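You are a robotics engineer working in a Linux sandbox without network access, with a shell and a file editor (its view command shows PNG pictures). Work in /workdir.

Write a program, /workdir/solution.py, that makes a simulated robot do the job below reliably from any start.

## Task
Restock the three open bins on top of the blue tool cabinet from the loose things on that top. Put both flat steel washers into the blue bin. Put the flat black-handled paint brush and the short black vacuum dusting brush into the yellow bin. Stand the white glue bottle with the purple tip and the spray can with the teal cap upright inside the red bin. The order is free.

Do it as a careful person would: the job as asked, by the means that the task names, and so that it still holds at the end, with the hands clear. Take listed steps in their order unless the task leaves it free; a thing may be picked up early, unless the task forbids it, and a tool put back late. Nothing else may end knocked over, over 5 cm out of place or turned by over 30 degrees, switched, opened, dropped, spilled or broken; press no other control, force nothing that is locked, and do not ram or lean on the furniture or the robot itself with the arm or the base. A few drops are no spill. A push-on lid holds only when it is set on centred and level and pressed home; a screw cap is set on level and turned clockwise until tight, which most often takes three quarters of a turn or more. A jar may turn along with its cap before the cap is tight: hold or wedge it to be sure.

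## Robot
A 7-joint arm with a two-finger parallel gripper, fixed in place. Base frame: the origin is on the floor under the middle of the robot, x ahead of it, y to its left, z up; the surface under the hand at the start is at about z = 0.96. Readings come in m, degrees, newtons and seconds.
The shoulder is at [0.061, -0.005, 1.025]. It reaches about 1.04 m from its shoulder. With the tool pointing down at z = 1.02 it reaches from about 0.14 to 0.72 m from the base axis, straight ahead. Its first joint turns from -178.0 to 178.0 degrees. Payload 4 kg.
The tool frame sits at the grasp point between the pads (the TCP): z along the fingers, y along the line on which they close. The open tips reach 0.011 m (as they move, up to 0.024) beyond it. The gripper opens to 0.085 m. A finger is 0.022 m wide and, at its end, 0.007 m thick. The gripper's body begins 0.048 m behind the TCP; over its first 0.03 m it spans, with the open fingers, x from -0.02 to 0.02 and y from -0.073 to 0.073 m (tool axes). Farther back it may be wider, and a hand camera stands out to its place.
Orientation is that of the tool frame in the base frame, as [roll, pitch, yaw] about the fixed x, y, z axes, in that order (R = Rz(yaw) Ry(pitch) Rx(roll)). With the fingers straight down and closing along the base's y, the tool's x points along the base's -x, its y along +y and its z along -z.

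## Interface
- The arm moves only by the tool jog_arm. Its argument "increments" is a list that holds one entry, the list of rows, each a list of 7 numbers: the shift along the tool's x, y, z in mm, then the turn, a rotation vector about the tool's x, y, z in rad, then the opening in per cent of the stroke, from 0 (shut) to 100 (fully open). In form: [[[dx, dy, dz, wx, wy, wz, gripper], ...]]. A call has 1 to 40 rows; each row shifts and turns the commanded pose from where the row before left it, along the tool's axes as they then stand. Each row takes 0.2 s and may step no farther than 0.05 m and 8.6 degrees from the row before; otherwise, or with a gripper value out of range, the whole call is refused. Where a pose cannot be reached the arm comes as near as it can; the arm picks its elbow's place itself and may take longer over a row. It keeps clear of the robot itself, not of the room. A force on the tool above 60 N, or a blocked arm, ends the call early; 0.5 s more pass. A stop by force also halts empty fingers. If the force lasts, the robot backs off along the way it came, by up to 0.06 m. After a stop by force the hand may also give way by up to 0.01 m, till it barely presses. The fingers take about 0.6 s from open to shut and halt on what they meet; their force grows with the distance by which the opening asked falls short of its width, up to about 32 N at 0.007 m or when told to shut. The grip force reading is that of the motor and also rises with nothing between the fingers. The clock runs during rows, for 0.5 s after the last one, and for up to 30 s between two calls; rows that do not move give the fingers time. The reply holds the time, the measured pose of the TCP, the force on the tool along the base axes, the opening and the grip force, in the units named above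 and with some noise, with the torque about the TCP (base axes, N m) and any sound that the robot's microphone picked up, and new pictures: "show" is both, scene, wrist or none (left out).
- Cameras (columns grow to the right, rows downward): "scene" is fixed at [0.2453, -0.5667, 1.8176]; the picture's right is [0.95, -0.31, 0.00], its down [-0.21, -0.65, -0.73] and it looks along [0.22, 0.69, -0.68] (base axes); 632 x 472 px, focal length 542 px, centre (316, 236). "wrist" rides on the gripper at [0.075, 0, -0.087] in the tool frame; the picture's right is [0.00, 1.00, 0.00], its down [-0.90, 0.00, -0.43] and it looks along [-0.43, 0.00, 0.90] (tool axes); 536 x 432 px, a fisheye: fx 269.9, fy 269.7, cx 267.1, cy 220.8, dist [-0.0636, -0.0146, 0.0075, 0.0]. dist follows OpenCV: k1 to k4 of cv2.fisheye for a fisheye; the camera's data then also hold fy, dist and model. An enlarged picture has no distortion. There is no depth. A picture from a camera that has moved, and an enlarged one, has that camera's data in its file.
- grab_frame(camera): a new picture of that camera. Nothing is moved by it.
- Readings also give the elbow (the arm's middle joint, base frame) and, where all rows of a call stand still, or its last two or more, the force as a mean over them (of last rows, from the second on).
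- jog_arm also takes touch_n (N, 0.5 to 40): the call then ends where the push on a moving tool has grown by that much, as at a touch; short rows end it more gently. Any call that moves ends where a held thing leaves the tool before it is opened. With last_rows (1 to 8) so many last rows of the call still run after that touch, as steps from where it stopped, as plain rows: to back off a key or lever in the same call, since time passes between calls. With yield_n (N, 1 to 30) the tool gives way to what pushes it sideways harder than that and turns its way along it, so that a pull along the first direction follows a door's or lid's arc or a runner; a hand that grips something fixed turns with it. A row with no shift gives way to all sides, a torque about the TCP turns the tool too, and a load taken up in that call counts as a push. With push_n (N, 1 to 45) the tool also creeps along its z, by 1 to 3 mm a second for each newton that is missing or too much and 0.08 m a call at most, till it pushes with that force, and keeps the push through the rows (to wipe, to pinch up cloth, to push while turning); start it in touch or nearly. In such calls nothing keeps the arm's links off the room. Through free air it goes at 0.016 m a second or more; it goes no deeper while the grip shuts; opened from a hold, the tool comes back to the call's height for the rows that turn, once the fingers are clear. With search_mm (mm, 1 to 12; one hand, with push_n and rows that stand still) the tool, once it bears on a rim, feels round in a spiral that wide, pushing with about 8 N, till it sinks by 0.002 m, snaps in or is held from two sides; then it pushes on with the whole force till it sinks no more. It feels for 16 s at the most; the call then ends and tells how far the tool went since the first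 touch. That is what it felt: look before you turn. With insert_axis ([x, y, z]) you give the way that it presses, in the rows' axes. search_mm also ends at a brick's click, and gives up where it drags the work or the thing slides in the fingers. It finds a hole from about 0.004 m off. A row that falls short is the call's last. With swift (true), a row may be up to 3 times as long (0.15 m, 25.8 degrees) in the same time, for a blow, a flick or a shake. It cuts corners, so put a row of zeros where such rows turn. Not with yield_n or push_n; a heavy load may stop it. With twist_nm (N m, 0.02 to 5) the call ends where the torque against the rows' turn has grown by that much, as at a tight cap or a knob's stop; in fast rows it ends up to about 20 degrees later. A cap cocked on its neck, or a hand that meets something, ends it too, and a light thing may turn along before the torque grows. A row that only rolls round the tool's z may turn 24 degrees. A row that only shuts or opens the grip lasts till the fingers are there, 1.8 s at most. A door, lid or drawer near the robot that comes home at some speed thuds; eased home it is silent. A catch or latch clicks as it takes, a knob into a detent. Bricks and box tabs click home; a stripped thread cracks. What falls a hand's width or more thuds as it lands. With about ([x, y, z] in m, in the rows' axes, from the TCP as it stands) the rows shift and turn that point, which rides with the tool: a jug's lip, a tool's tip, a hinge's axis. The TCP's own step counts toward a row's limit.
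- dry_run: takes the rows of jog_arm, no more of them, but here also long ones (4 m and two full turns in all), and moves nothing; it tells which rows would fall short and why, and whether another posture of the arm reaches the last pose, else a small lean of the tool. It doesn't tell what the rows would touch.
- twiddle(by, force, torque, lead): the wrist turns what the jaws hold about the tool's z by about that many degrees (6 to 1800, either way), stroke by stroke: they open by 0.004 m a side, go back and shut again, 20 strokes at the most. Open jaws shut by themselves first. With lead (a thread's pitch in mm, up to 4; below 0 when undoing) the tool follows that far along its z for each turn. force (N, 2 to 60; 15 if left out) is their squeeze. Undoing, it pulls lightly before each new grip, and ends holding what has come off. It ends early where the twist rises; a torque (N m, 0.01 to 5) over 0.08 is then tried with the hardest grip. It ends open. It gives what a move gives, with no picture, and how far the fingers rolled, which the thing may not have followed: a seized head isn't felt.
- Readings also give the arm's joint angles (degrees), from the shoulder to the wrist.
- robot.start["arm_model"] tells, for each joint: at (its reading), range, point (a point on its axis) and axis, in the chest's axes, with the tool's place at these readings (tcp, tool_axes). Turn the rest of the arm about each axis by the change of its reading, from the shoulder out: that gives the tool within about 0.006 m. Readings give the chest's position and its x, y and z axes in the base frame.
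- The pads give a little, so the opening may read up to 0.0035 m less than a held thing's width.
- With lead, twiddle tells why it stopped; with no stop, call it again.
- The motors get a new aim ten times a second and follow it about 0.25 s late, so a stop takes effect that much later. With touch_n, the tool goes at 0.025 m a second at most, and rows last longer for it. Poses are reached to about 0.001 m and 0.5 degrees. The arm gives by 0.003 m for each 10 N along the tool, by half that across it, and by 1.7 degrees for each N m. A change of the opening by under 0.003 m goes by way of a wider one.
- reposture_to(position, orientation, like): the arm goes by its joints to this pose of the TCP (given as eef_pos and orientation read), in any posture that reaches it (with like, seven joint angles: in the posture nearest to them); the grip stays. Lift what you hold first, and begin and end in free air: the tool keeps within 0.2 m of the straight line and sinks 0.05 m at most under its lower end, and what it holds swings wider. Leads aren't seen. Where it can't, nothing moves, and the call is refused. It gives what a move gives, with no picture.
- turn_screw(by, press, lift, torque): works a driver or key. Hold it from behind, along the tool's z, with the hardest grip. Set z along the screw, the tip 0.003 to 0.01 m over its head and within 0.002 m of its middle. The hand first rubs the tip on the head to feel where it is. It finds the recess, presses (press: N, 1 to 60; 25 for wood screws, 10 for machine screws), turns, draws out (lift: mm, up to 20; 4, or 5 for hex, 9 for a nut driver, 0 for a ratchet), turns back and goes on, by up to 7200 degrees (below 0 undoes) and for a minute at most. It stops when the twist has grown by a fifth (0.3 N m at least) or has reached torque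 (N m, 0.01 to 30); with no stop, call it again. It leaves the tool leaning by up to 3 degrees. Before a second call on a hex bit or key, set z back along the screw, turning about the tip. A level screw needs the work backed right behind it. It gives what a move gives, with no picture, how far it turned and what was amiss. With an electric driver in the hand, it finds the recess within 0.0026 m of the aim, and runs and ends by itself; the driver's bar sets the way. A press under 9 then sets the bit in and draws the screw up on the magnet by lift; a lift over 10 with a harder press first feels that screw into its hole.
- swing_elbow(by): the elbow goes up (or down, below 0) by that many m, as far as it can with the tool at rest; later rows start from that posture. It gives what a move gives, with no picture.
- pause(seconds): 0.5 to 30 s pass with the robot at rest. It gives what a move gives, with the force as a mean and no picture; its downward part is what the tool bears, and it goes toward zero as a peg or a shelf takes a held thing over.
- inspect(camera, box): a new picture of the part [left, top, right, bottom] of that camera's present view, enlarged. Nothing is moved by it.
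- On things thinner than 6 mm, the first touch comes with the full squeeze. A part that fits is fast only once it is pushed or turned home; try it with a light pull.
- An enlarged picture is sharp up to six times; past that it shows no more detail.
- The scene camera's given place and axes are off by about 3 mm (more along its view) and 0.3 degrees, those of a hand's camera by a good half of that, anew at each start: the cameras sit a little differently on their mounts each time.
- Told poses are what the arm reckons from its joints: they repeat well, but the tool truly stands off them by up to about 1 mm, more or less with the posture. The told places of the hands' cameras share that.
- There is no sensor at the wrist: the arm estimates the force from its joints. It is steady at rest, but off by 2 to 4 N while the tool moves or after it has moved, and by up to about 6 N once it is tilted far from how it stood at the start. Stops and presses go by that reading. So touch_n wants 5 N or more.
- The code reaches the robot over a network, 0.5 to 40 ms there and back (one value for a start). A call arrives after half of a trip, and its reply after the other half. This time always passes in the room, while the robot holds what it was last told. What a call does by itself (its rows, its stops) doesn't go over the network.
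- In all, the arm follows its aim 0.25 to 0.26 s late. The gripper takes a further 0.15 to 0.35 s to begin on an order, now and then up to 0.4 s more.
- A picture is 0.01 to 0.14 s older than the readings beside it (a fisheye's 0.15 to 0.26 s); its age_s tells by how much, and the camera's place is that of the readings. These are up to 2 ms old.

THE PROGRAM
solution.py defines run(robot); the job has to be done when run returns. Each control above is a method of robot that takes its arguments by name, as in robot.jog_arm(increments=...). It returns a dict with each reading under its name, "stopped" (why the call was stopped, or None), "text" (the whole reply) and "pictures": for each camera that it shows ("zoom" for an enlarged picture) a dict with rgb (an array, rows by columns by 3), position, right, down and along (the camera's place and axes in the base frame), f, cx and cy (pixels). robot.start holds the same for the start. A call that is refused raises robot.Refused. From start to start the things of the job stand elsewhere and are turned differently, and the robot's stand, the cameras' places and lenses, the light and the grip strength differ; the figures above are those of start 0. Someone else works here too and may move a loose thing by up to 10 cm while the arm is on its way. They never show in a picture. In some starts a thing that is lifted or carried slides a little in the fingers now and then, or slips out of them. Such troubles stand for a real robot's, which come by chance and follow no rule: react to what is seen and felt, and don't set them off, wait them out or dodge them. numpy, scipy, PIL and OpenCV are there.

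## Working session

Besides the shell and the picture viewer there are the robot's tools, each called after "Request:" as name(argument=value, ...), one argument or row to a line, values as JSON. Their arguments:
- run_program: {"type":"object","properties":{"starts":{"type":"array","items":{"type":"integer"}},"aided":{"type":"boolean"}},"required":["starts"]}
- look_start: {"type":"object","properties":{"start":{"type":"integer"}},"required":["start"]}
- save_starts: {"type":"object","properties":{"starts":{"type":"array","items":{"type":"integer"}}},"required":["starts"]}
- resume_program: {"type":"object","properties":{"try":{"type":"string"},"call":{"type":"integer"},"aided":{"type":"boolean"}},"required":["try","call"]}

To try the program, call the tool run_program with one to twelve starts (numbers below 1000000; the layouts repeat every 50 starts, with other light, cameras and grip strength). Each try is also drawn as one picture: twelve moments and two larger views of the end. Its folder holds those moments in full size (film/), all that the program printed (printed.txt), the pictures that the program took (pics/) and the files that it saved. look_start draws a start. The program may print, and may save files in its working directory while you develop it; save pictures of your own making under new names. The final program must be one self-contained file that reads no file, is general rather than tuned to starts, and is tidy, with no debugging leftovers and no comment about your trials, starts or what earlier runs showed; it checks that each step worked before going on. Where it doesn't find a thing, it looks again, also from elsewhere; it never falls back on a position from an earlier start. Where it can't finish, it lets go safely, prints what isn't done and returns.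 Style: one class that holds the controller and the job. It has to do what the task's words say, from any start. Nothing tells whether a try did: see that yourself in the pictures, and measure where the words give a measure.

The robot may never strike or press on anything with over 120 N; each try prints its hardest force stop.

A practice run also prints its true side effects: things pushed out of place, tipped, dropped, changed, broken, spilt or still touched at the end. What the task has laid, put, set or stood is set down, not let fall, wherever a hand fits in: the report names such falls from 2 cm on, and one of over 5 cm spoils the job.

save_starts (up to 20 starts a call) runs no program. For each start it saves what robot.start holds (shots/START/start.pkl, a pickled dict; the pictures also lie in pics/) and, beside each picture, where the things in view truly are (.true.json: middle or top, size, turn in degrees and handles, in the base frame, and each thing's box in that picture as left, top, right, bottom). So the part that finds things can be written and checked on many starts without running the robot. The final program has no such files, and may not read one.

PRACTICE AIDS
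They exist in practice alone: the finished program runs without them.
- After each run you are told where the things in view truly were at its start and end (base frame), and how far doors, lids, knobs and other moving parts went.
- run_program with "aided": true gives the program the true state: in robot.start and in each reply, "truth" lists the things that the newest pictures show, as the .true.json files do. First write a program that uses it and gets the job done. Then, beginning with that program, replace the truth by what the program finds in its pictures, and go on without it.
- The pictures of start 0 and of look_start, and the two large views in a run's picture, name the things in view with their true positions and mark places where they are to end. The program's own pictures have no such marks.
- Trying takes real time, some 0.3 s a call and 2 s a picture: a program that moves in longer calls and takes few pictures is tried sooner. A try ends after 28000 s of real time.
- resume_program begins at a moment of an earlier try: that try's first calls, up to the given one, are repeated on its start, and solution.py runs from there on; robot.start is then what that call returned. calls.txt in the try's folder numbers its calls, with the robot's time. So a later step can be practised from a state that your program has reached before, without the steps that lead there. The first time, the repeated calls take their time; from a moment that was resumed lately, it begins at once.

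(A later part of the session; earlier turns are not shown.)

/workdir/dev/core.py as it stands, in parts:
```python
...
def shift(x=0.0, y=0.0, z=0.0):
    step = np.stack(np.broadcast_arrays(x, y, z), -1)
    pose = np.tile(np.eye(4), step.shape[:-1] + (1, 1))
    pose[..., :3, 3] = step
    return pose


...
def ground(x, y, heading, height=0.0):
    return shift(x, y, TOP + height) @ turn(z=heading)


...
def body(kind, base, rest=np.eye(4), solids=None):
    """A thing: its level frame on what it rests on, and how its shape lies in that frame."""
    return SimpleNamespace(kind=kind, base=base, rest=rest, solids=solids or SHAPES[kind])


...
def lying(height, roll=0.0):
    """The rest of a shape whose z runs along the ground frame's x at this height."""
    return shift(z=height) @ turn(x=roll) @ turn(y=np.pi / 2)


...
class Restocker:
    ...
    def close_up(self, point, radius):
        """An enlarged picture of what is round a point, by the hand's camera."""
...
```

```bash
cd /workdir && cat src/d_plan.py src/e_move.py src/f_job.py; cat dev/lib.py dev/t1.py
```

```text
    # ---------------------------------------------------------------- planning

    def obstacles(self, without=None):
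        """What the hand keeps well clear of, and the low things that it may come close to."""
        things = [thing for thing in self.loose + self.stowed + sum(self.contents.values(), [])
                  if thing is not without]
        high = [thing for thing in things if thing.kind in TALL] + list(self.bins.values())
        return (high + [self.cabinet] if self.cabinet else high,
                [thing for thing in things if thing.kind not in TALL])

    def strain(self, poses):
        """A penalty for tool poses near the end of the arm's reach or of a joint, elbow up."""
        upper, fore, hand = self.links
        x, z = poses[..., :3, 0], poses[..., :3, 2]
        wrist = poses[..., :3, 3] - hand * z - self.shoulder
        span, level = np.linalg.norm(wrist, axis=-1), np.linalg.norm(wrist[..., :2], axis=-1)
        rise = np.arctan2(wrist[..., 2], level) + np.arccos(
            np.clip((upper ** 2 + span ** 2 - fore ** 2) / (2 * upper * span), -1, 1))
        elbow = wrist * (upper * np.cos(rise) / level)[..., None]
        elbow[..., 2] = upper * np.sin(rise)
        forearm = wrist - elbow
        forearm /= np.linalg.norm(forearm, axis=-1, keepdims=True)
        bend = np.arccos(np.clip((forearm * z).sum(-1), -1, 1))
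        hinge = np.cross(forearm, z)
        roll = np.arctan2((x * hinge).sum(-1), (x * np.cross(z, hinge)).sum(-1))
        return (over(span, upper + fore - 0.022, 0.005) + over(-span, -0.33, 0.015)
                + over(bend, 1.9, 0.05) + over(-bend, -0.3, 0.08) + over(abs(roll), 2.45, 0.12)
                + over(-elbow[..., 2], -0.21, 0.02))

    @staticmethod
    def room(poses, opening, bodies, load=None):
        """The clearance of the hand, with a load (points in the tool frame), at each pose."""
        balls = hand_balls(opening)
        middles = apply(poses, balls[:, :3])
        above_mat = middles[..., 2] - TOP + FAR * (balls[:, 2] > -0.015)
        room = (np.minimum(distance(middles, bodies), above_mat) - balls[:, 3]).min(-1)
        return room if load is None else np.minimum(room, distance(apply(poses, load), bodies).min(-1))

    @staticmethod
    def crowding(room, wanted):
        return over(-room, -wanted, wanted / 2) + over(-room, -wanted / 4, 0.001)

    @staticmethod
    def grips(kind, spin, pitch, roll, at):
        """Tool poses that grip a thing, in its ground frame. With a pitch the camera goes up."""
        width = JOB[kind].width
        if "brush" in kind:
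            spin = np.pi * np.round(spin / np.pi)
        height, depth = {"spray can": (0.147 - 0.011 * pitch ** 2, 0.0115),
                         "glue bottle": (0.1415, 0.013),
                         "dusting brush": (0.018, 0.012)}.get(kind, (0, 0))
        low_corner = 0 if depth else 0.009 * np.clip(pitch / 0.3, -1, 1)
        grips = (shift(at, 0, height) @ turn(z=spin) @ turn(y=-pitch) @ turn(x=roll) @ DOWN
                 @ shift(low_corner, 0, depth - tip_reach(width)))
        lowest = apply(grips, tip_corners(width))[..., 2].min(-1)
        return shift(z=np.maximum((0.003 if depth else 0) - lowest, 0)) @ grips

    def pick_cost(self, thing, grips):
        """The cost of coming down to each grip and of lifting the thing."""
        high, low = self.obstacles(without=thing)
        opening, poses = JOB[thing.kind].come, (thing.base @ grips)[:, None]
        way = poses @ shift(z=-HOVER * np.array([0, 0.4, 1]))
        lifted = shift(z=np.array([0.03, 0.15])) @ poses
        way = np.concatenate([way, lifted[:, :1]], 1)
        return (self.crowding(self.room(way, opening, high).min(1), 0.016)
                + 0.5 * self.crowding(self.room(poses[:, 0], opening, low) + 0.002, 0.008)
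                + self.strain(way).max(1) + self.strain(lifted[:, 1]))

    def placings(self, thing, grips, choices):
        """For grips and choices within PLACING: poses over the bin, poses in it, and their cost."""
        x, y, yaw, lean_x, lean_y, gap, gate_x, gate_y, gate_lean = choices.T
        job, is_tall = JOB[thing.kind], thing.kind in TALL
        target = self.bins[job.bin].base
        if is_tall:
            lean_x = lean_y = gap = gate_lean = 0 * x
        held = np.linalg.inv(grips)
        load = apply(held @ thing.rest, skin(thing.solids))
        spot = lean(lean_x, lean_y) @ turn(z=yaw - heading_of(grips)) @ grips
        spot[:, :3, 3] = apply(target, np.column_stack([x, y, 0 * x])) - 0.015 * spot[:, :3, 2]
        lowest = np.minimum(apply(spot, load)[..., 2].min(-1),
                            apply(spot, tip_corners(job.width))[..., 2].min(-1))
        spot = shift(z=TOP + BIN_FLOOR + gap - lowest) @ spot
        outward = target[:2, 3] / np.linalg.norm(target[:2, 3])
        gate = lean(*np.outer(outward, gate_lean)) @ spot
        gate[:, :3, 3] = spot[:, :3, 3] + np.column_stack([gate_x, gate_y, 0 * x + 0.145])
        way = np.concatenate([spot[:, None], between(shift(z=NEAR) @ spot, gate, 5)], 1)
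        high, low = self.obstacles(without=thing)
        lies = spot @ held
        cost = (self.crowding(self.room(way, job.go, high, load[:, None]).min(1),
                              0.022 if is_tall else 0.012)
                + 0.3 * self.crowding(self.room(spot, job.go, low, load) + 0.004, 0.01)
                + self.strain(way).max(1)
                + over(lies[:, 2, 3], TOP + BIN_FLOOR, 0.012) + (1 - lies[:, 2, 2]) * 5
                + (gate_x ** 2 + gate_y ** 2) * 30 + gate_lean ** 2 + 0.1 * yaw ** 2)
        others = [other.base[:2, 3] for other in self.stowed if JOB[other.kind].bin == job.bin]
        if is_tall:
            cost += (yaw - heading_of(thing.base @ grips)) ** 2
            if not others:
                far_end = np.sign(target[:2, 0] @ outward)
                depth = far_end * (np.linalg.inv(target) @ lies)[:, 0, 3]
                cost += over(-depth, -0.045, 0.01)
        elif thing.kind == "washer" and others:
            cost += over(-np.linalg.norm(lies[:, :2, 3] - others[0], axis=1), -0.04, 0.02)
        return gate, spot, cost

    def plan_grip(self, thing):
        """The grip that suits both the thing's place and its bin best, and its cost."""
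        def cost(tries):
            grips = self.grips(thing.kind, *tries[:, :4].T)
            pitch, roll, at = tries[:, 1:4].T
            return (self.pick_cost(thing, grips) + self.placings(thing, grips, tries[:, 4:])[2]
                    + (pitch / job.pitch) ** 2 + (roll / 0.5) ** 2 + (at / 0.05) ** 2)

        job = JOB[thing.kind]
        spin = -heading_of(thing.base)
        low = np.r_[spin - np.pi, -0.9, -job.roll, job.span, PLACING[0]]
        high = np.r_[spin + np.pi, 0.9, job.roll, 0, PLACING[1]]
        axis = wrap(2 * heading_of(self.bins[job.bin].base)) / 2
        seeds = [(spin, pitch, 0, job.span / 3, x, 0, axis, 0, 0, 0, 0, 0, 0.15)
                 for pitch in (0, 0.3, 0.6) for x in (-0.045, 0, 0.045)]
        best, cost = self.minimise(cost, low, high, 1200, 22, 170, seeds)
        self.note("plan", thing.kind, best.round(3).tolist(), round(cost, 2))
        return self.grips(thing.kind, *best[:4]), best[4:], cost

    def plan_way(self, goal, opening):
        """Waypoints (place, lean and yaw) on which the hand and its load get to the goal freely."""
        def ways(tries):
            points = np.tile(ends[[0, 0, 1, 1]], (len(tries), 1, 1))
            detour = tries.reshape(-1, 2, 4)
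            points[:, 1:3, :3] += detour[..., :3]
            points[:, 1:3, 3:5] += detour[..., 3:] * outward
            return points

        def trouble(tries, steps=7):
            points = ways(tries)
            share = (np.arange(steps)[:, None] + 1) / steps
            poses = to_pose(points[:, :-1, None] + share * np.diff(points, axis=1)[:, :, None])
            poses = poses.reshape(len(tries), -1, 4, 4)
            gone = np.linalg.norm(poses[..., None, :3, 3] - ends[:, :3], axis=-1)
            wanted = np.minimum((at_ends + 0.1 * np.maximum(gone - 0.04, 0)).min(-1), 0.025)
            cost = over(wanted - self.room(poses, opening, high, load), 0.001, 0.004)
            cost += np.maximum(self.strain(poses) - strained * (gone[..., 0] < 0.1), 0)
            if load is not None:
                height = apply(poses, load)[..., 2].min(-1) - TOP
                aside = np.linalg.norm(poses[..., None, :2, 3] - ends[:, :2], axis=-1).min(-1)
                cost += over(np.minimum(2 * aside, 0.06), height, 0.015)
                if self.held.kind in TALL:
                    cost += over(1 - (poses @ self.held.base)[..., 2, 2], 0.002, 0.02)
            return cost.max(1)

        def cost(tries):
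            steps = np.diff(ways(tries), axis=1)[..., :5] * (1, 1, 1, 0.2, 0.2)
            return trouble(tries) + np.linalg.norm(steps, axis=-1).sum(1)

        high = self.obstacles()[0]
        load = apply(self.held.base @ self.held.rest, skin(self.held.solids)) if self.held else None
        ends = np.array([self.here(), to_vector(goal)])
        at_ends = self.room(to_pose(ends), opening, high, load)
        strained = self.strain(self.pose)
        outward = ends[:, :2] / np.linalg.norm(ends[:, :2], axis=1, keepdims=True)
        seeds = np.array([np.column_stack([np.zeros((2, 2)), np.maximum(level - ends[:, 2], 0),
                                           [leaning] * 2]).ravel()
                          for level in (TOP, *np.arange(1.1, 1.34, 0.03)) for leaning in (0, 0.2)])
        best = seeds[cost(seeds).argmin()]
        if trouble(best[None], 25)[0] > 0.05:
            best, _ = self.minimise(cost, (-0.15, -0.15, 0, -0.3) * 2, (0.1, 0.15, 0.25, 0.6) * 2,
                                    150, 12, 60, seeds)
        self.note("way", best.round(3).tolist(), trouble(best[None], 25)[0].round(2))
        if trouble(best[None], 25)[0] > 6:
            raise RuntimeError("there is no free way for the hand")
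        return ways(best[None])[0, 1:]

    # ---------------------------------------------------------------- moving

    def here(self):
        """The tool's place, lean and yaw, the yaw counted as the last joint is wound."""
        vector = to_vector(self.pose)
        wound = np.radians(self.reading["joint angles"][6]) + np.arctan2(vector[1], vector[0])
        vector[5] = wound + wrap(vector[5] - wound)
        return vector

    def jog(self, rows, **options):
        rows = [[*map(float, row), 100 * self.opening / STROKE] for row in rows]
        self.reading = self.robot.jog_arm(increments=[rows], **options)
        if self.held and self.reading["gripper_width"] < 0.4 * JOB[self.held.kind].width:
            kind, self.held = self.held.kind, None
            raise RuntimeError(f"the {kind} slipped out of the fingers")

    def follow(self, waypoints, pace, **options):
        """Go through waypoints by steps of the pace; tell whether the last one was reached."""
        points = [self.here()]
        for waypoint in waypoints:
            way = waypoint - points[-1]
            swing = np.hypot(np.linalg.norm(way[3:5]), way[5]) / min(0.11, 4 * pace)
            count = int(np.ceil(max(np.linalg.norm(way[:3]) / pace, swing)))
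            points += [*np.linspace(points[-1], waypoint, count + 1)[1:]]
        poses = to_pose(np.array(points + points[-1:] * 2))
        steps = np.linalg.inv(poses[:-1]) @ poses[1:]
        rows = np.hstack([1000 * steps[:, :3, 3], Rotation.from_matrix(steps[:, :3, :3]).as_rotvec()])
        for first in range(0, len(rows), 40):
            self.jog(rows[first:first + 40], **options)
            miss = np.linalg.inv(poses[min(first + 40, len(rows))]) @ self.pose
            if (self.reading["stopped"] or np.linalg.norm(miss[:3, 3]) > 0.005
                    or Rotation.from_matrix(miss[:3, :3]).magnitude() > 0.04):
                return False
        return True

    def slide(self, *poses, pace=0.015, **options):
        """Go along short straight lines that are known to be free."""
        waypoints = to_vector(np.array(poses))
        waypoints[:, 5] = self.here()[5] + wrap(waypoints[:, 5] - self.here()[5])
        return self.follow(waypoints, pace, **options)

    def travel(self, goal, opening=0.0):
        """Go to a pose by a free way, with the fingers at this opening."""
        for _ in range(3):
            waypoints = self.plan_way(goal, max(opening, self.reading["gripper_width"]))
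            self.opening = opening
            if self.follow(waypoints, 0.022 if self.held else 0.04):
                return
            if self.reading["stopped"]:
                break
            self.reading = self.robot.swing_elbow(by=0.3)
        raise RuntimeError("the arm did not get where it was sent")

    def set_fingers(self, opening):
        self.opening = opening
        self.jog(np.zeros((3, 6)))

    # ---------------------------------------------------------------- the job

    def approach(self, thing):
        """Bring the open fingers over a thing that is seen to be still there; give the plan."""
        for _ in range(4):
            self.look_from(thing.base[:3, 3])
            self.look_round()
            self.look_again(thing)
            grip, choice, cost = self.plan_grip(thing)
            if cost > 25:
                raise RuntimeError(f"the hand has no room at the {thing.kind}")
            self.travel(thing.base @ grip @ shift(z=-HOVER), JOB[thing.kind].come)
            if not self.look_round() and self.look_again(thing) < 0.008:
                return grip, choice
        raise RuntimeError(f"the {thing.kind} does not stay in one place")

    def pick(self, thing, grip):
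        job, goal = JOB[thing.kind], thing.base @ grip
        hover = goal @ shift(z=-HOVER)
        on_mat = thing.kind in ("washer", "paint brush")
        arrived = self.slide(hover, shift(z=0.005 * on_mat) @ goal, pace=0.005, touch_n=7)
        if arrived and on_mat:
            self.slide(shift(z=-0.003) @ goal, pace=0.001, touch_n=5)
        if arrived:
            self.set_fingers(0.0)
        if not arrived or abs(self.reading["gripper_width"] - job.width) > 0.007:
            self.set_fingers(job.come)
            self.slide(hover)
            raise RuntimeError(f"the grip on the {thing.kind} failed")
        self.loose = [other for other in self.loose if other is not thing]
        self.held = body(thing.kind, np.linalg.inv(grip), thing.rest)
        self.slide(shift(z=0.03) @ goal, pace=0.008)

    def place(self, thing, grip, choice):
        def placings(tries):
            return self.placings(thing, np.tile(grip, (len(tries), 1, 1)), tries)

        job = JOB[thing.kind]
        for _ in range(4):
            choice, cost = self.minimise(lambda tries: placings(tries)[2], *PLACING, 300, 12, 100,
                                         [choice])
            (gate,), (spot,), _ = placings(choice[None])
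            self.note("placing", choice.round(3).tolist(), cost)
            self.travel(gate)
            if self.look_round():
                continue
            near = shift(z=NEAR) @ spot
            if not self.slide(near, pace=0.005, touch_n=7):
                self.slide(gate)
                continue
            self.slide(shift(z=-0.002) @ spot, pace=0.002, touch_n=5)
            thing.base, self.held = self.pose @ self.held.base, None
            self.set_fingers(job.go)
            self.slide(near, gate)
            self.stowed.append(thing)
            return
        raise RuntimeError(f"the {thing.kind} does not go into the {job.bin} bin")

    def run(self):
        self.travel(ground(0.48, 0, 0, 0.34) @ turn(y=-0.44) @ DOWN, STROKE)
        self.cabinet = self.find_cabinet([self.glance(), self.glance("scene")])
        self.survey(0)
        self.look_into("yellow")
        for kind in JOB:
            for thing in [thing for thing in self.loose if thing.kind == kind]:
                try:
                    grip, choice = self.approach(thing)
                    self.pick(thing, grip)
                    self.place(thing, grip, choice)
                    self.look_into(JOB[kind].bin)
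                except RuntimeError as trouble:
                    print(trouble)
                    self.note("TROUBLE", trouble)


def run(robot):
    Restocker(robot).run()
import sys,glob,json,pickle,time,types,numpy as np,cv2
src=''.join(open(f).read() for f in sorted(glob.glob('/workdir/src/[a-y]_*.py')))
open('/workdir/dev/core.py','w').write(src)
sys.path.insert(0,'/workdir/dev')
from core import *
NAMES={'black dusting brush attachment':'dusting brush','black-handled paint brush':'paint brush','contact cleaner can':'spray can','glue bottle':'glue bottle','parts bin':'bin','washer':'washer'}
def truth_bodies(things):
    out=[]
    for t in things:
        k=NAMES.get(t['name'])
        if not k: continue
        c=t.get('centre',t.get('top')); yaw=np.radians(t['yaw'])
        if k=='dusting brush': b=body(k,ground(c[0],c[1],yaw+np.radians(87))@shift(0,0.0145),lying(0.018,-1.9))
        else: b=body(k,ground(c[0],c[1],yaw+np.pi/2))
        if not any(o.kind==k and np.linalg.norm(o.base[:2,3]-b.base[:2,3])<0.005 for o in out): out.append(b)
    return out
def start(s):
    d=pickle.load(open(f'/workdir/shots/{s}/start.pkl','rb'))
    T=sum((json.load(open(f'/workdir/shots/{s}/pics/000_{c}.true.json'))['things'] for c in('scene','wrist')),[])
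    return d,truth_bodies(T)
def err(b,T):
    if b is None: return 'NONE'
    c=[t for t in T if t.kind==b.kind]
    if not c: return '?'
    t=min(c,key=lambda t:np.linalg.norm(t.base[:2,3]-b.base[:2,3])); d=1000*(b.base[:2,3]-t.base[:2,3])
    return f"({d[0]:.0f},{d[1]:.0f}"+(f",{np.degrees(wrap(heading_of(b.base)-heading_of(t.base))):.0f}" if b.kind in('bin','paint brush','dusting brush') else '')+')'
from lib import *
for s in (19,21,41):
    d,T=start(s); R=Restocker(types.SimpleNamespace(start=d)); R.note=print
    V=[R.view(d['pictures']['scene'],False),R.view(d['pictures']['wrist'],True)]
    L=pickle.load(open(f'/workdir/runs/007_start{s}/log.pkl','rb')); W={}
    for e in L:
        R.reading=dict(eef_pos=e['pos'],orientation=e['ori'],gripper_width=e['w']); W.setdefault(e['tag'],[]).append(R.view(e['pic'],e['cam']=='wrist'))
    t=time.time(); R.cabinet=R.find_cabinet(V+W['first']); D=[t for t in T if t.kind=='dusting brush'][0]
    print(s,'cab',R.cabinet.base[:2,3]-D.base[:2,3]-(0.111,-0.2365),heading_of(R.cabinet.base),time.time()-t)
    vs=W['fish']+W['scene']+W['yellow']
    for c in BINS: R.bins[c]=R.find_bin(vs,c); print(c,err(R.bins[c],T),time.time()-t)
    for k in TALL: b=R.find_tall(vs,k); R.loose.append(b); print(k,err(b,T),time.time()-t)
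    for k in ('washer','paint brush','dusting brush'):
        for v in W['zoom']+W['fish']:
            print(k,[f'{b.score:.2f}'+err(b,T) for b in R.find_flat(v,k)][:3],round(time.time()-t,1))
```

View /workdir/start0/pics/000_scene.png

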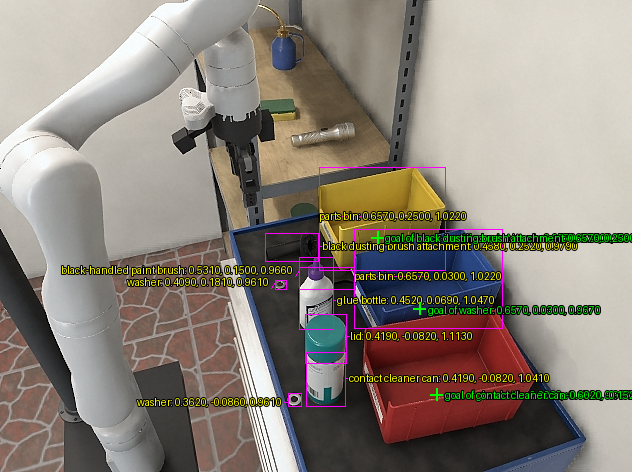

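```bash
cd /workdir && cat shots/0/pics/000_scene.true.json | head -c 3500; echo; cat dev/base.py; cat solution.py | tail -40; ls runs; cat dev/m.py dev/mont.py
```

```text
{"time_s": 0.0, "things": [{"name": "washer", "centre": [0.362, -0.086, 0.961], "size": [0.024, 0.024, 0.003], "yaw": -111.0, "tilt": 0, "foot_top_z": [0.96, 0.963], "box": [288, 393, 301, 406]}, {"name": "parts bin", "centre": [0.657, 0.03, 1.022], "size": [0.15, 0.235, 0.125], "yaw": -90.0, "tilt": 0, "foot_top_z": [0.96, 1.085], "handles": [[0.543, 0.03, 1.025]], "box": [354, 229, 502, 328]}, {"name": "washer", "centre": [0.409, 0.181, 0.961], "size": [0.024, 0.024, 0.003], "yaw": -120.0, "tilt": 0, "foot_top_z": [0.96, 0.963], "box": [275, 280, 286, 289]}, {"name": "black-handled paint brush", "centre": [0.531, 0.15, 0.966], "size": [0.042, 0.178, 0.012], "yaw": -90.0, "tilt": 0, "foot_top_z": [0.96, 0.971], "box": [299, 267, 354, 289]}, {"name": "parts bin", "centre": [0.657, 0.25, 1.022], "size": [0.15, 0.235, 0.125], "yaw": -90.0, "tilt": 0, "foot_top_z": [0.96, 1.085], "handles": [[0.543, 0.25, 1.025]], "box": [319, 167, 445, 270]}, {"name": "black dusting brush attachment", "centre": [0.458, 0.252, 0.979], "size": [0.059, 0.049, 0.11], "yaw": -87.0, "tilt": 91, "foot_top_z": [0.94, 1.017], "box": [265, 233, 318, 261]}, {"name": "glue bottle", "centre": [0.452, 0.069, 1.047], "size": [0.066, 0.042, 0.175], "yaw": -167.0, "tilt": 0, "foot_top_z": [0.96, 1.135], "box": [299, 257, 333, 329]}, {"name": "parts bin", "top": [0.602, -0.152, 0.964], "size": [0.136, 0.221], "yaw": -96.0}, {"name": "contact cleaner can", "centre": [0.419, -0.082, 1.041], "size": [0.066, 0.066, 0.162], "yaw": 170.0, "tilt": 0, "foot_top_z": [0.96, 1.121], "box": [306, 352, 345, 406]}, {"name": "lid", "centre": [0.419, -0.082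, 1.113], "size": [0.066, 0.066, 0.046], "yaw": 170.0, "tilt": 0, "foot_top_z": [1.09, 1.136], "box": [305, 314, 346, 363]}, {"name": "toothbrush", "centre": [0.655, 0.208, 0.972], "size": [0.19, 0.015, 0.017], "yaw": 0.0, "tilt": 0, "foot_top_z": [0.964, 0.981], "handles": [[0.617, 0.208, 0.968]]}]}
import numpy as np, pickle, time, os
from scipy.spatial.transform import Rotation as Rot
def rot(yaw,tilt=0,az=0):
    # tool x at azimuth yaw when upright; fingers leaning by tilt toward azimuth az
    y=np.radians(yaw);a=np.radians(az)
    R=np.array([[np.cos(y),np.sin(y),0],[np.sin(y),-np.cos(y),0],[0,0,-1]])
    return Rot.from_rotvec(np.radians(tilt)*np.array([np.sin(a),-np.cos(a),0])).as_matrix()@R
class B:
    def __init__(s,robot):
        s.r=robot; s.last=robot.start; s.sync(); s.g=100; s.log=[]
    def sync(s):
        s.p=np.array(s.last['eef_pos']); s.R=Rot.from_euler('xyz',s.last['orientation'],degrees=True).as_matrix()
    def go(s,p=None,R=None,g=None,step=0.04,wait=1,**kw):
        p=s.p if p is None else np.array(p,float); R=s.R if R is None else R
        if g is not None: s.g=g
        w=Rot.from_matrix(s.R.T@R).as_rotvec()
        n=max(1,int(np.ceil(max(np.linalg.norm(p-s.p)/step,np.linalg.norm(w)/0.14))))
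        rows=[];Rc=s.R
        for i in range(n):
            rows.append([*(Rc.T@(p-s.p)/n*1000),*(w/n),s.g]); Rc=Rc@Rot.from_rotvec(w/n).as_matrix()
        rows+=[[0,0,0,0,0,0,s.g]]*wait
        rows=[[float(v) for v in r] for r in rows]
        for i in range(0,len(rows),40):
            s.last=s.r.jog_arm(increments=[rows[i:i+40]],**kw)
            if s.last['stopped']: break
        s.p,s.R=p,R
        L=s.last
        print('go',np.round(p,4),'->',L['eef_pos'],L['orientation'],'F',L['force'],'w',L['gripper_width'],L['finger_force'],'q',L['joint angles'],'t',L['clock'],L['stopped'])
        if s.last['stopped']: print(s.last['text']); s.sync()
        return s.last
    def pic(s,cam,box=None,tag=''):
        r=s.r.grab_frame(camera=cam) if box is None else s.r.inspect(camera=cam,box=[int(v) for v in box])
        P=list(r['pictures'].values())[0]
        s.log.append(dict(tag=tag,cam=cam,box=box,pic=P,pos=s.last['eef_pos'],ori=s.last['orientation'],w=s.last['gripper_width'],truth=r.get('truth')))
        return r
    def scene_at(s,X,half,tag=''):
        c=s.r.start['pictures']['scene']; d=np.array(X)-c['position']; z=d@c['along']
        u=c['cx']+c['f']*(d@c['right'])/z; v=c['cy']+c['f']*(d@c['down'])/z; h=half*c['f']/z
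        return s.pic('scene',[max(0,u-h*1.33),max(0,v-h),min(632,u+h*1.33),min(472,v+h)],tag)
    def save(s): pickle.dump(s.log,open('log.pkl','wb'))
    def wrist_at(s,X,half,tag=''):
        c=s.r.start['pictures']['wrist']; R0=Rot.from_euler('xyz',s.r.start['orientation'],degrees=True).as_matrix()
        Xs=R0@(s.R.T@(np.array(X)-s.p))+s.r.start['eef_pos']
        d=Xs-c['position']; x=d@c['right'];y=d@c['down'];z=d@c['along']
        r=np.hypot(x,y)+1e-12; t=np.arctan2(r,z); k=c['dist']; td=t*(1+k[0]*t**2+k[1]*t**4+k[2]*t**6)
        u=c['cx']+c['f']*td*x/r; v=c['cy']+c['fy']*td*y/r; h=half*c['f']/np.linalg.norm(d)
        r=s.pic('wrist',[max(0,u-h),max(0,v-h),min(536,u+h),min(432,v+h)],tag)
        print(tag,u,v,h,{k:(v if k!='rgb' else v.shape) for k,v in r['pictures']['zoom'].items()})
        rows+=[[0,0,0,0,0,0,s.g]]*wait
        rows=[[float(v) for v in r] for r in rows]
        for i in range(0,len(rows),40):
            s.last=s.r.jog_arm(increments=[rows[i:i+40]],**kw)
            if s.last['stopped']: break
        s.p,s.R=p,R
        L=s.last
        print('go',np.round(p,4),'->',L['eef_pos'],L['orientation'],'F',L['force'],'w',L['gripper_width'],L['finger_force'],'q',L['joint angles'],'t',L['clock'],L['stopped'])
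        if s.last['stopped']: print(s.last['text']); s.sync()
        return s.last
    def pic(s,cam,box=None,tag=''):
        r=s.r.grab_frame(camera=cam) if box is None else s.r.inspect(camera=cam,box=[int(v) for v in box])
        P=list(r['pictures'].values())[0]
        s.log.append(dict(tag=tag,cam=cam,box=box,pic=P,pos=s.last['eef_pos'],ori=s.last['orientation'],w=s.last['gripper_width'],truth=r.get('truth')))
        return r
    def scene_at(s,X,half,tag=''):
        c=s.r.start['pictures']['scene']; d=np.array(X)-c['position']; z=d@c['along']
        u=c['cx']+c['f']*(d@c['right'])/z; v=c['cy']+c['f']*(d@c['down'])/z; h=half*c['f']/z
        return s.pic('scene',[max(0,u-h*1.33),max(0,v-h),min(632,u+h*1.33),min(472,v+h)],tag)
    def save(s): pickle.dump(s.log,open('log.pkl','wb'))
    def wrist_at(s,X,half,tag=''):
        c=s.r.start['pictures']['wrist']; R0=Rot.from_euler('xyz',s.r.start['orientation'],degrees=True).as_matrix()
        Xs=R0@(s.R.T@(np.array(X)-s.p))+s.r.start['eef_pos']
        d=Xs-c['position']; x=d@c['right'];y=d@c['down'];z=d@c['along']
        r=np.hypot(x,y)+1e-12; t=np.arctan2(r,z); k=c['dist']; td=t*(1+k[0]*t**2+k[1]*t**4+k[2]*t**6)
        u=c['cx']+c['f']*td*x/r; v=c['cy']+c['fy']*td*y/r; h=half*c['f']/np.linalg.norm(d)
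        r=s.pic('wrist',[max(0,u-h),max(0,v-h),min(536,u+h),min(432,v+h)],tag)
        print(tag,u,v,h,{k:(v if k!='rgb' else v.shape) for k,v in r['pictures']['zoom'].items()})
def run(robot):
    b=B(robot)
    s=1 if robot.start['joint angles'][6]>0 else -1
    T=robot.start['truth']; d=[t for t in T if 'dusting' in t['name']][0]['centre']
    cx,cy=d[0],d[1]-0.222
    p=np.array([0.48,0,1.30])
    b.go((b.p+p)/2,rot(90*s,15,0),wait=0); b.go(p,rot(0,25,0)); b.pic('wrist',tag='first')
    for k in (-1,0,1):
        b.go([cx-0.03,cy+0.21*k,1.24],wait=0); b.pic('wrist',tag='fish'); b.pic('wrist',[127,80,407,320],tag='zoom')
    b.go([cx+0.17,cy+0.21,1.2],rot(15,42,15),wait=0); b.pic('wrist',tag='yellow')
    b.pic('scene',tag='scene')
    b.save()
004_start0
005_start3
006_start42
007_start19
007_start21
007_start41
import sys,cv2
sys.path.insert(0,'/workdir/dev')
from mont import mont
cols=int(sys.argv[1]); sc=float(sys.argv[2])
ims=[cv2.imread(f) for f in sys.argv[3:]]
ims=[cv2.resize(i,None,fx=sc,fy=sc,interpolation=cv2.INTER_AREA if sc<1 else cv2.INTER_CUBIC) for i in ims]
cv2.imwrite('/workdir/dev/v.png',mont(ims,cols))
import pickle,cv2,numpy as np
def mont(ims,cols):
    h=max(i.shape[0] for i in ims); w=max(i.shape[1] for i in ims)
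    rows=(len(ims)+cols-1)//cols
    M=np.zeros((rows*h,cols*w,3),np.uint8)
    for k,i in enumerate(ims):
        M[k//cols*h:k//cols*h+i.shape[0],k%cols*w:k%cols*w+i.shape[1]]=i
    return M
if __name__=='__main__':
  for cam in('scene','wrist'):
    for b in range(0,50,9):
        ims=[]
        for s in range(b,min(50,b+9)):
            d=pickle.load(open(f'shots/{s}/start.pkl','rb'))
            im=d['pictures'][cam]['rgb'][:,:,::-1].copy()
            cv2.putText(im,str(s),(5,25),0,0.9,(0,0,255),2)
            ims.append(im)
        cv2.imwrite(f'dev/m_{cam}_{b}.png',mont(ims,3))
```

```bash
cd /workdir && cat > dev/tail_log.py <<'EOF'


import pickle as _pickle, time as _time, traceback as _tb
NAMES={'black dusting brush attachment':'dusting brush','black-handled paint brush':'paint brush','contact cleaner can':'spray can','glue bottle':'glue bottle','parts bin':'bin','washer':'washer','toothbrush':'toothbrush'}
def truth_bodies(things):
    out=[]
    for t in things:
        k=NAMES.get(t['name'])
        if not k: continue
        c=t.get('centre',t.get('top')); yaw=np.radians(t['yaw'])
        if k=='dusting brush': b=body(k,ground(c[0],c[1],yaw+np.radians(87))@shift(0,0.0145),lying(0.018,-1.9))
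        elif k=='toothbrush': b=body(k,ground(c[0],c[1],yaw,0.004),solids=[(0,0,0.0085,0.095,0.0075,0.0085,0)])
        else: b=body(k,ground(c[0],c[1],yaw+np.pi/2))
        if not any(o.kind==k and np.linalg.norm(o.base[:2,3]-b.base[:2,3])<0.005 for o in out): out.append(b)
    return out
class Spy:
    def __init__(s,robot):
        s._r=robot; s.start=robot.start; s.Refused=robot.Refused; s.f=open('notes.txt','w'); s.log=[]; s.truth=[]; s.n=0
    def __getattr__(s,name):
        def call(**kw):
            r=getattr(s._r,name)(**kw); s.n+=1
            s.log.append((name,kw,r))
            if r.get('truth'): s.truth=r['truth']
            if 'eef_pos' in r:
                o={k:v for k,v in kw.items() if k!='increments'}
                print(f"#{s.n}",name,len(kw['increments'][0]) if 'increments' in kw else '',o or '','t',r['clock'],r['eef_pos'],r['orientation'],'F',r['force'],'w',r['gripper_width'],r['finger_force'],'q',[round(v) for v in r['joint angles']],r['stopped'] or '',[l for l in r['text'].split('\n') if 'sound' in l or 'short' in l] or '',file=s.f,flush=True)
            else: print(f"#{s.n}",name,kw,file=s.f,flush=True)
            return r
        return call
class Logged(Restocker):
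    def note(s,*w):
        print('   ',f'[{_time.process_time():.0f}]',*[round(float(x),3) if isinstance(x,(float,np.floating)) else x.round(3).tolist() if isinstance(x,np.ndarray) else x for x in w],file=s.robot.f,flush=True)
def run(robot):
    spy=Spy(robot)
    try: Dev(spy).run()
    except Exception: _tb.print_exc(); _tb.print_exc(file=spy.f)
    finally:
        spy.f.flush(); _pickle.dump((dict(robot.start),[(n,k,dict(r)) for n,k,r in spy.log]),open('log.pkl','wb'))
Dev=Logged
EOF
cat > dev/tail_truth.py <<'EOF'
class Dev(Logged):
    seen=[]
    def glance(s,camera='wrist'):
        v=super().glance(camera); v['truth']=truth_bodies(s.robot.truth); return v
    def find_all(s,wide,close):
        T=[]
        for v in wide:
            for b in v['truth']:
                if not any(o.kind==b.kind and np.linalg.norm(o.base[:2,3]-b.base[:2,3])<0.01 for o in T): T.append(b)
        s.bins=dict(zip(BINS,sorted([b for b in T if b.kind=='bin'],key=lambda b:b.base[1,3])))
        s.loose=[b for b in T if b.kind in JOB]
        s.contents['yellow']=[body('stuff',s.bins['yellow'].base@shift(-0.002,-0.042,0.004),solids=[(0,0,0.0085,0.095,0.0075,0.0085,0)])]
    def look_again(s,thing):
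        v=s.glance(); s.close_up(thing.base[:3,3],0.12 if thing.kind!='washer' else 0.06)
        c=[b for b in v['truth'] if b.kind==thing.kind]
        if not c: s.note('not in truth'); return 0
        b=min(c,key=lambda b:np.linalg.norm(b.base[:2,3]-thing.base[:2,3]))
        d=np.linalg.norm(b.base[:2,3]-thing.base[:2,3]); thing.base=b.base; s.note('again',thing.kind,d)
        return d
    def look_round(s):
        s.glance(); return False
    def look_into(s,colour):
        s.glance(); s.close_up(s.bins[colour].base[:3,3],0.14)
EOF
cat > dev/build.sh <<'EOF'
#!/bin/bash
# usage: build.sh [tail names...]
cd /workdir
cat src/[a-y]_*.py > solution.py
for t in "$@"; do cat dev/tail_$t.py >> solution.py; done
python3 -c "import ast;ast.parse(open('/workdir/solution.py').read())"
EOF
chmod +x dev/build.sh; dev/build.sh log truth
```

```text
(no output)
```

Request:
run_program(
  starts=[0],
  aided=true,
)

```text
start 0: the program ran to its end; ended at 200 s after 128 calls; force stops 0; side effects: none; picture: runs/008_start0/film.png
truly, at the start (base frame, m): washer middle [0.362, -0.086, 0.961], turned -111.0 degrees; parts bin middle [0.657, 0.03, 1.022], turned -90.0 degrees; washer middle [0.409, 0.181, 0.961], turned -120.0 degrees; black-handled paint brush middle [0.531, 0.15, 0.966], turned -90.0 degrees; parts bin middle [0.657, 0.25, 1.022], turned -90.0 degrees; black dusting brush attachment middle [0.458, 0.252, 0.979], turned -87.0 degrees; glue bottle middle [0.452, 0.069, 1.047], turned -167.0 degrees; parts bin top [0.602, -0.152, 0.964], turned -96.0 degrees; contact cleaner can middle [0.419, -0.082, 1.041], turned 170.0 degrees; lid middle [0.419, -0.082, 1.113], turned 170.0 degrees; toothbrush middle [0.655, 0.208,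 0.972], turned 0.0 degrees
truly, at the end (base frame, m): washer middle [0.454, -0.093, 0.961], turned -111.0 degrees; parts bin middle [0.657, 0.03, 1.022], turned -90.0 degrees; washer middle [0.408, 0.193, 0.961], turned -114.0 degrees; black-handled paint brush middle [0.645, 0.24, 0.97], turned -87.0 degrees; parts bin middle [0.656, 0.242, 1.022], turned -87.0 degrees; black dusting brush attachment middle [0.608, 0.231, 0.996], turned -166.0 degrees; glue bottle middle [0.548, -0.131, 1.051], turned -167.0 degrees; parts bin top [0.602, -0.152, 0.964], turned -96.0 degrees; contact cleaner can middle [0.647, -0.148, 1.045], turned 170.0 degrees; toothbrush middle [0.656, 0.198, 0.972], turned 3.0 degrees; top tool cabinet drawer middle [0.458, 0.03, 0.841], slid to 0.0 (shut 0.0, open 0.375); second tool cabinet drawer middle [0.458, 0.03, 0.694], slid to 0.0 (shut 0.0, open 0.375); parts bin middle [0.602, -0.152, 1.022], turned -96.0 degrees; lid middle [0.647, -0.148, 1.117], turned 170.0 degrees; torch middle [0.63, 0.565, 1.053], turned -5.0 degrees
truly, parts that move: top tool cabinet drawer slides from 0 (shut) to 375 (open) mm: 0 at the start, 0 to 0 on the way, 0 at the end; second tool cabinet drawer slides from 0 (shut) to 375 (open) mm: 0 at the start, 0 to 0 on the way, 0 at the end
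the grip on the washer failed
the grip on the washer failed
```

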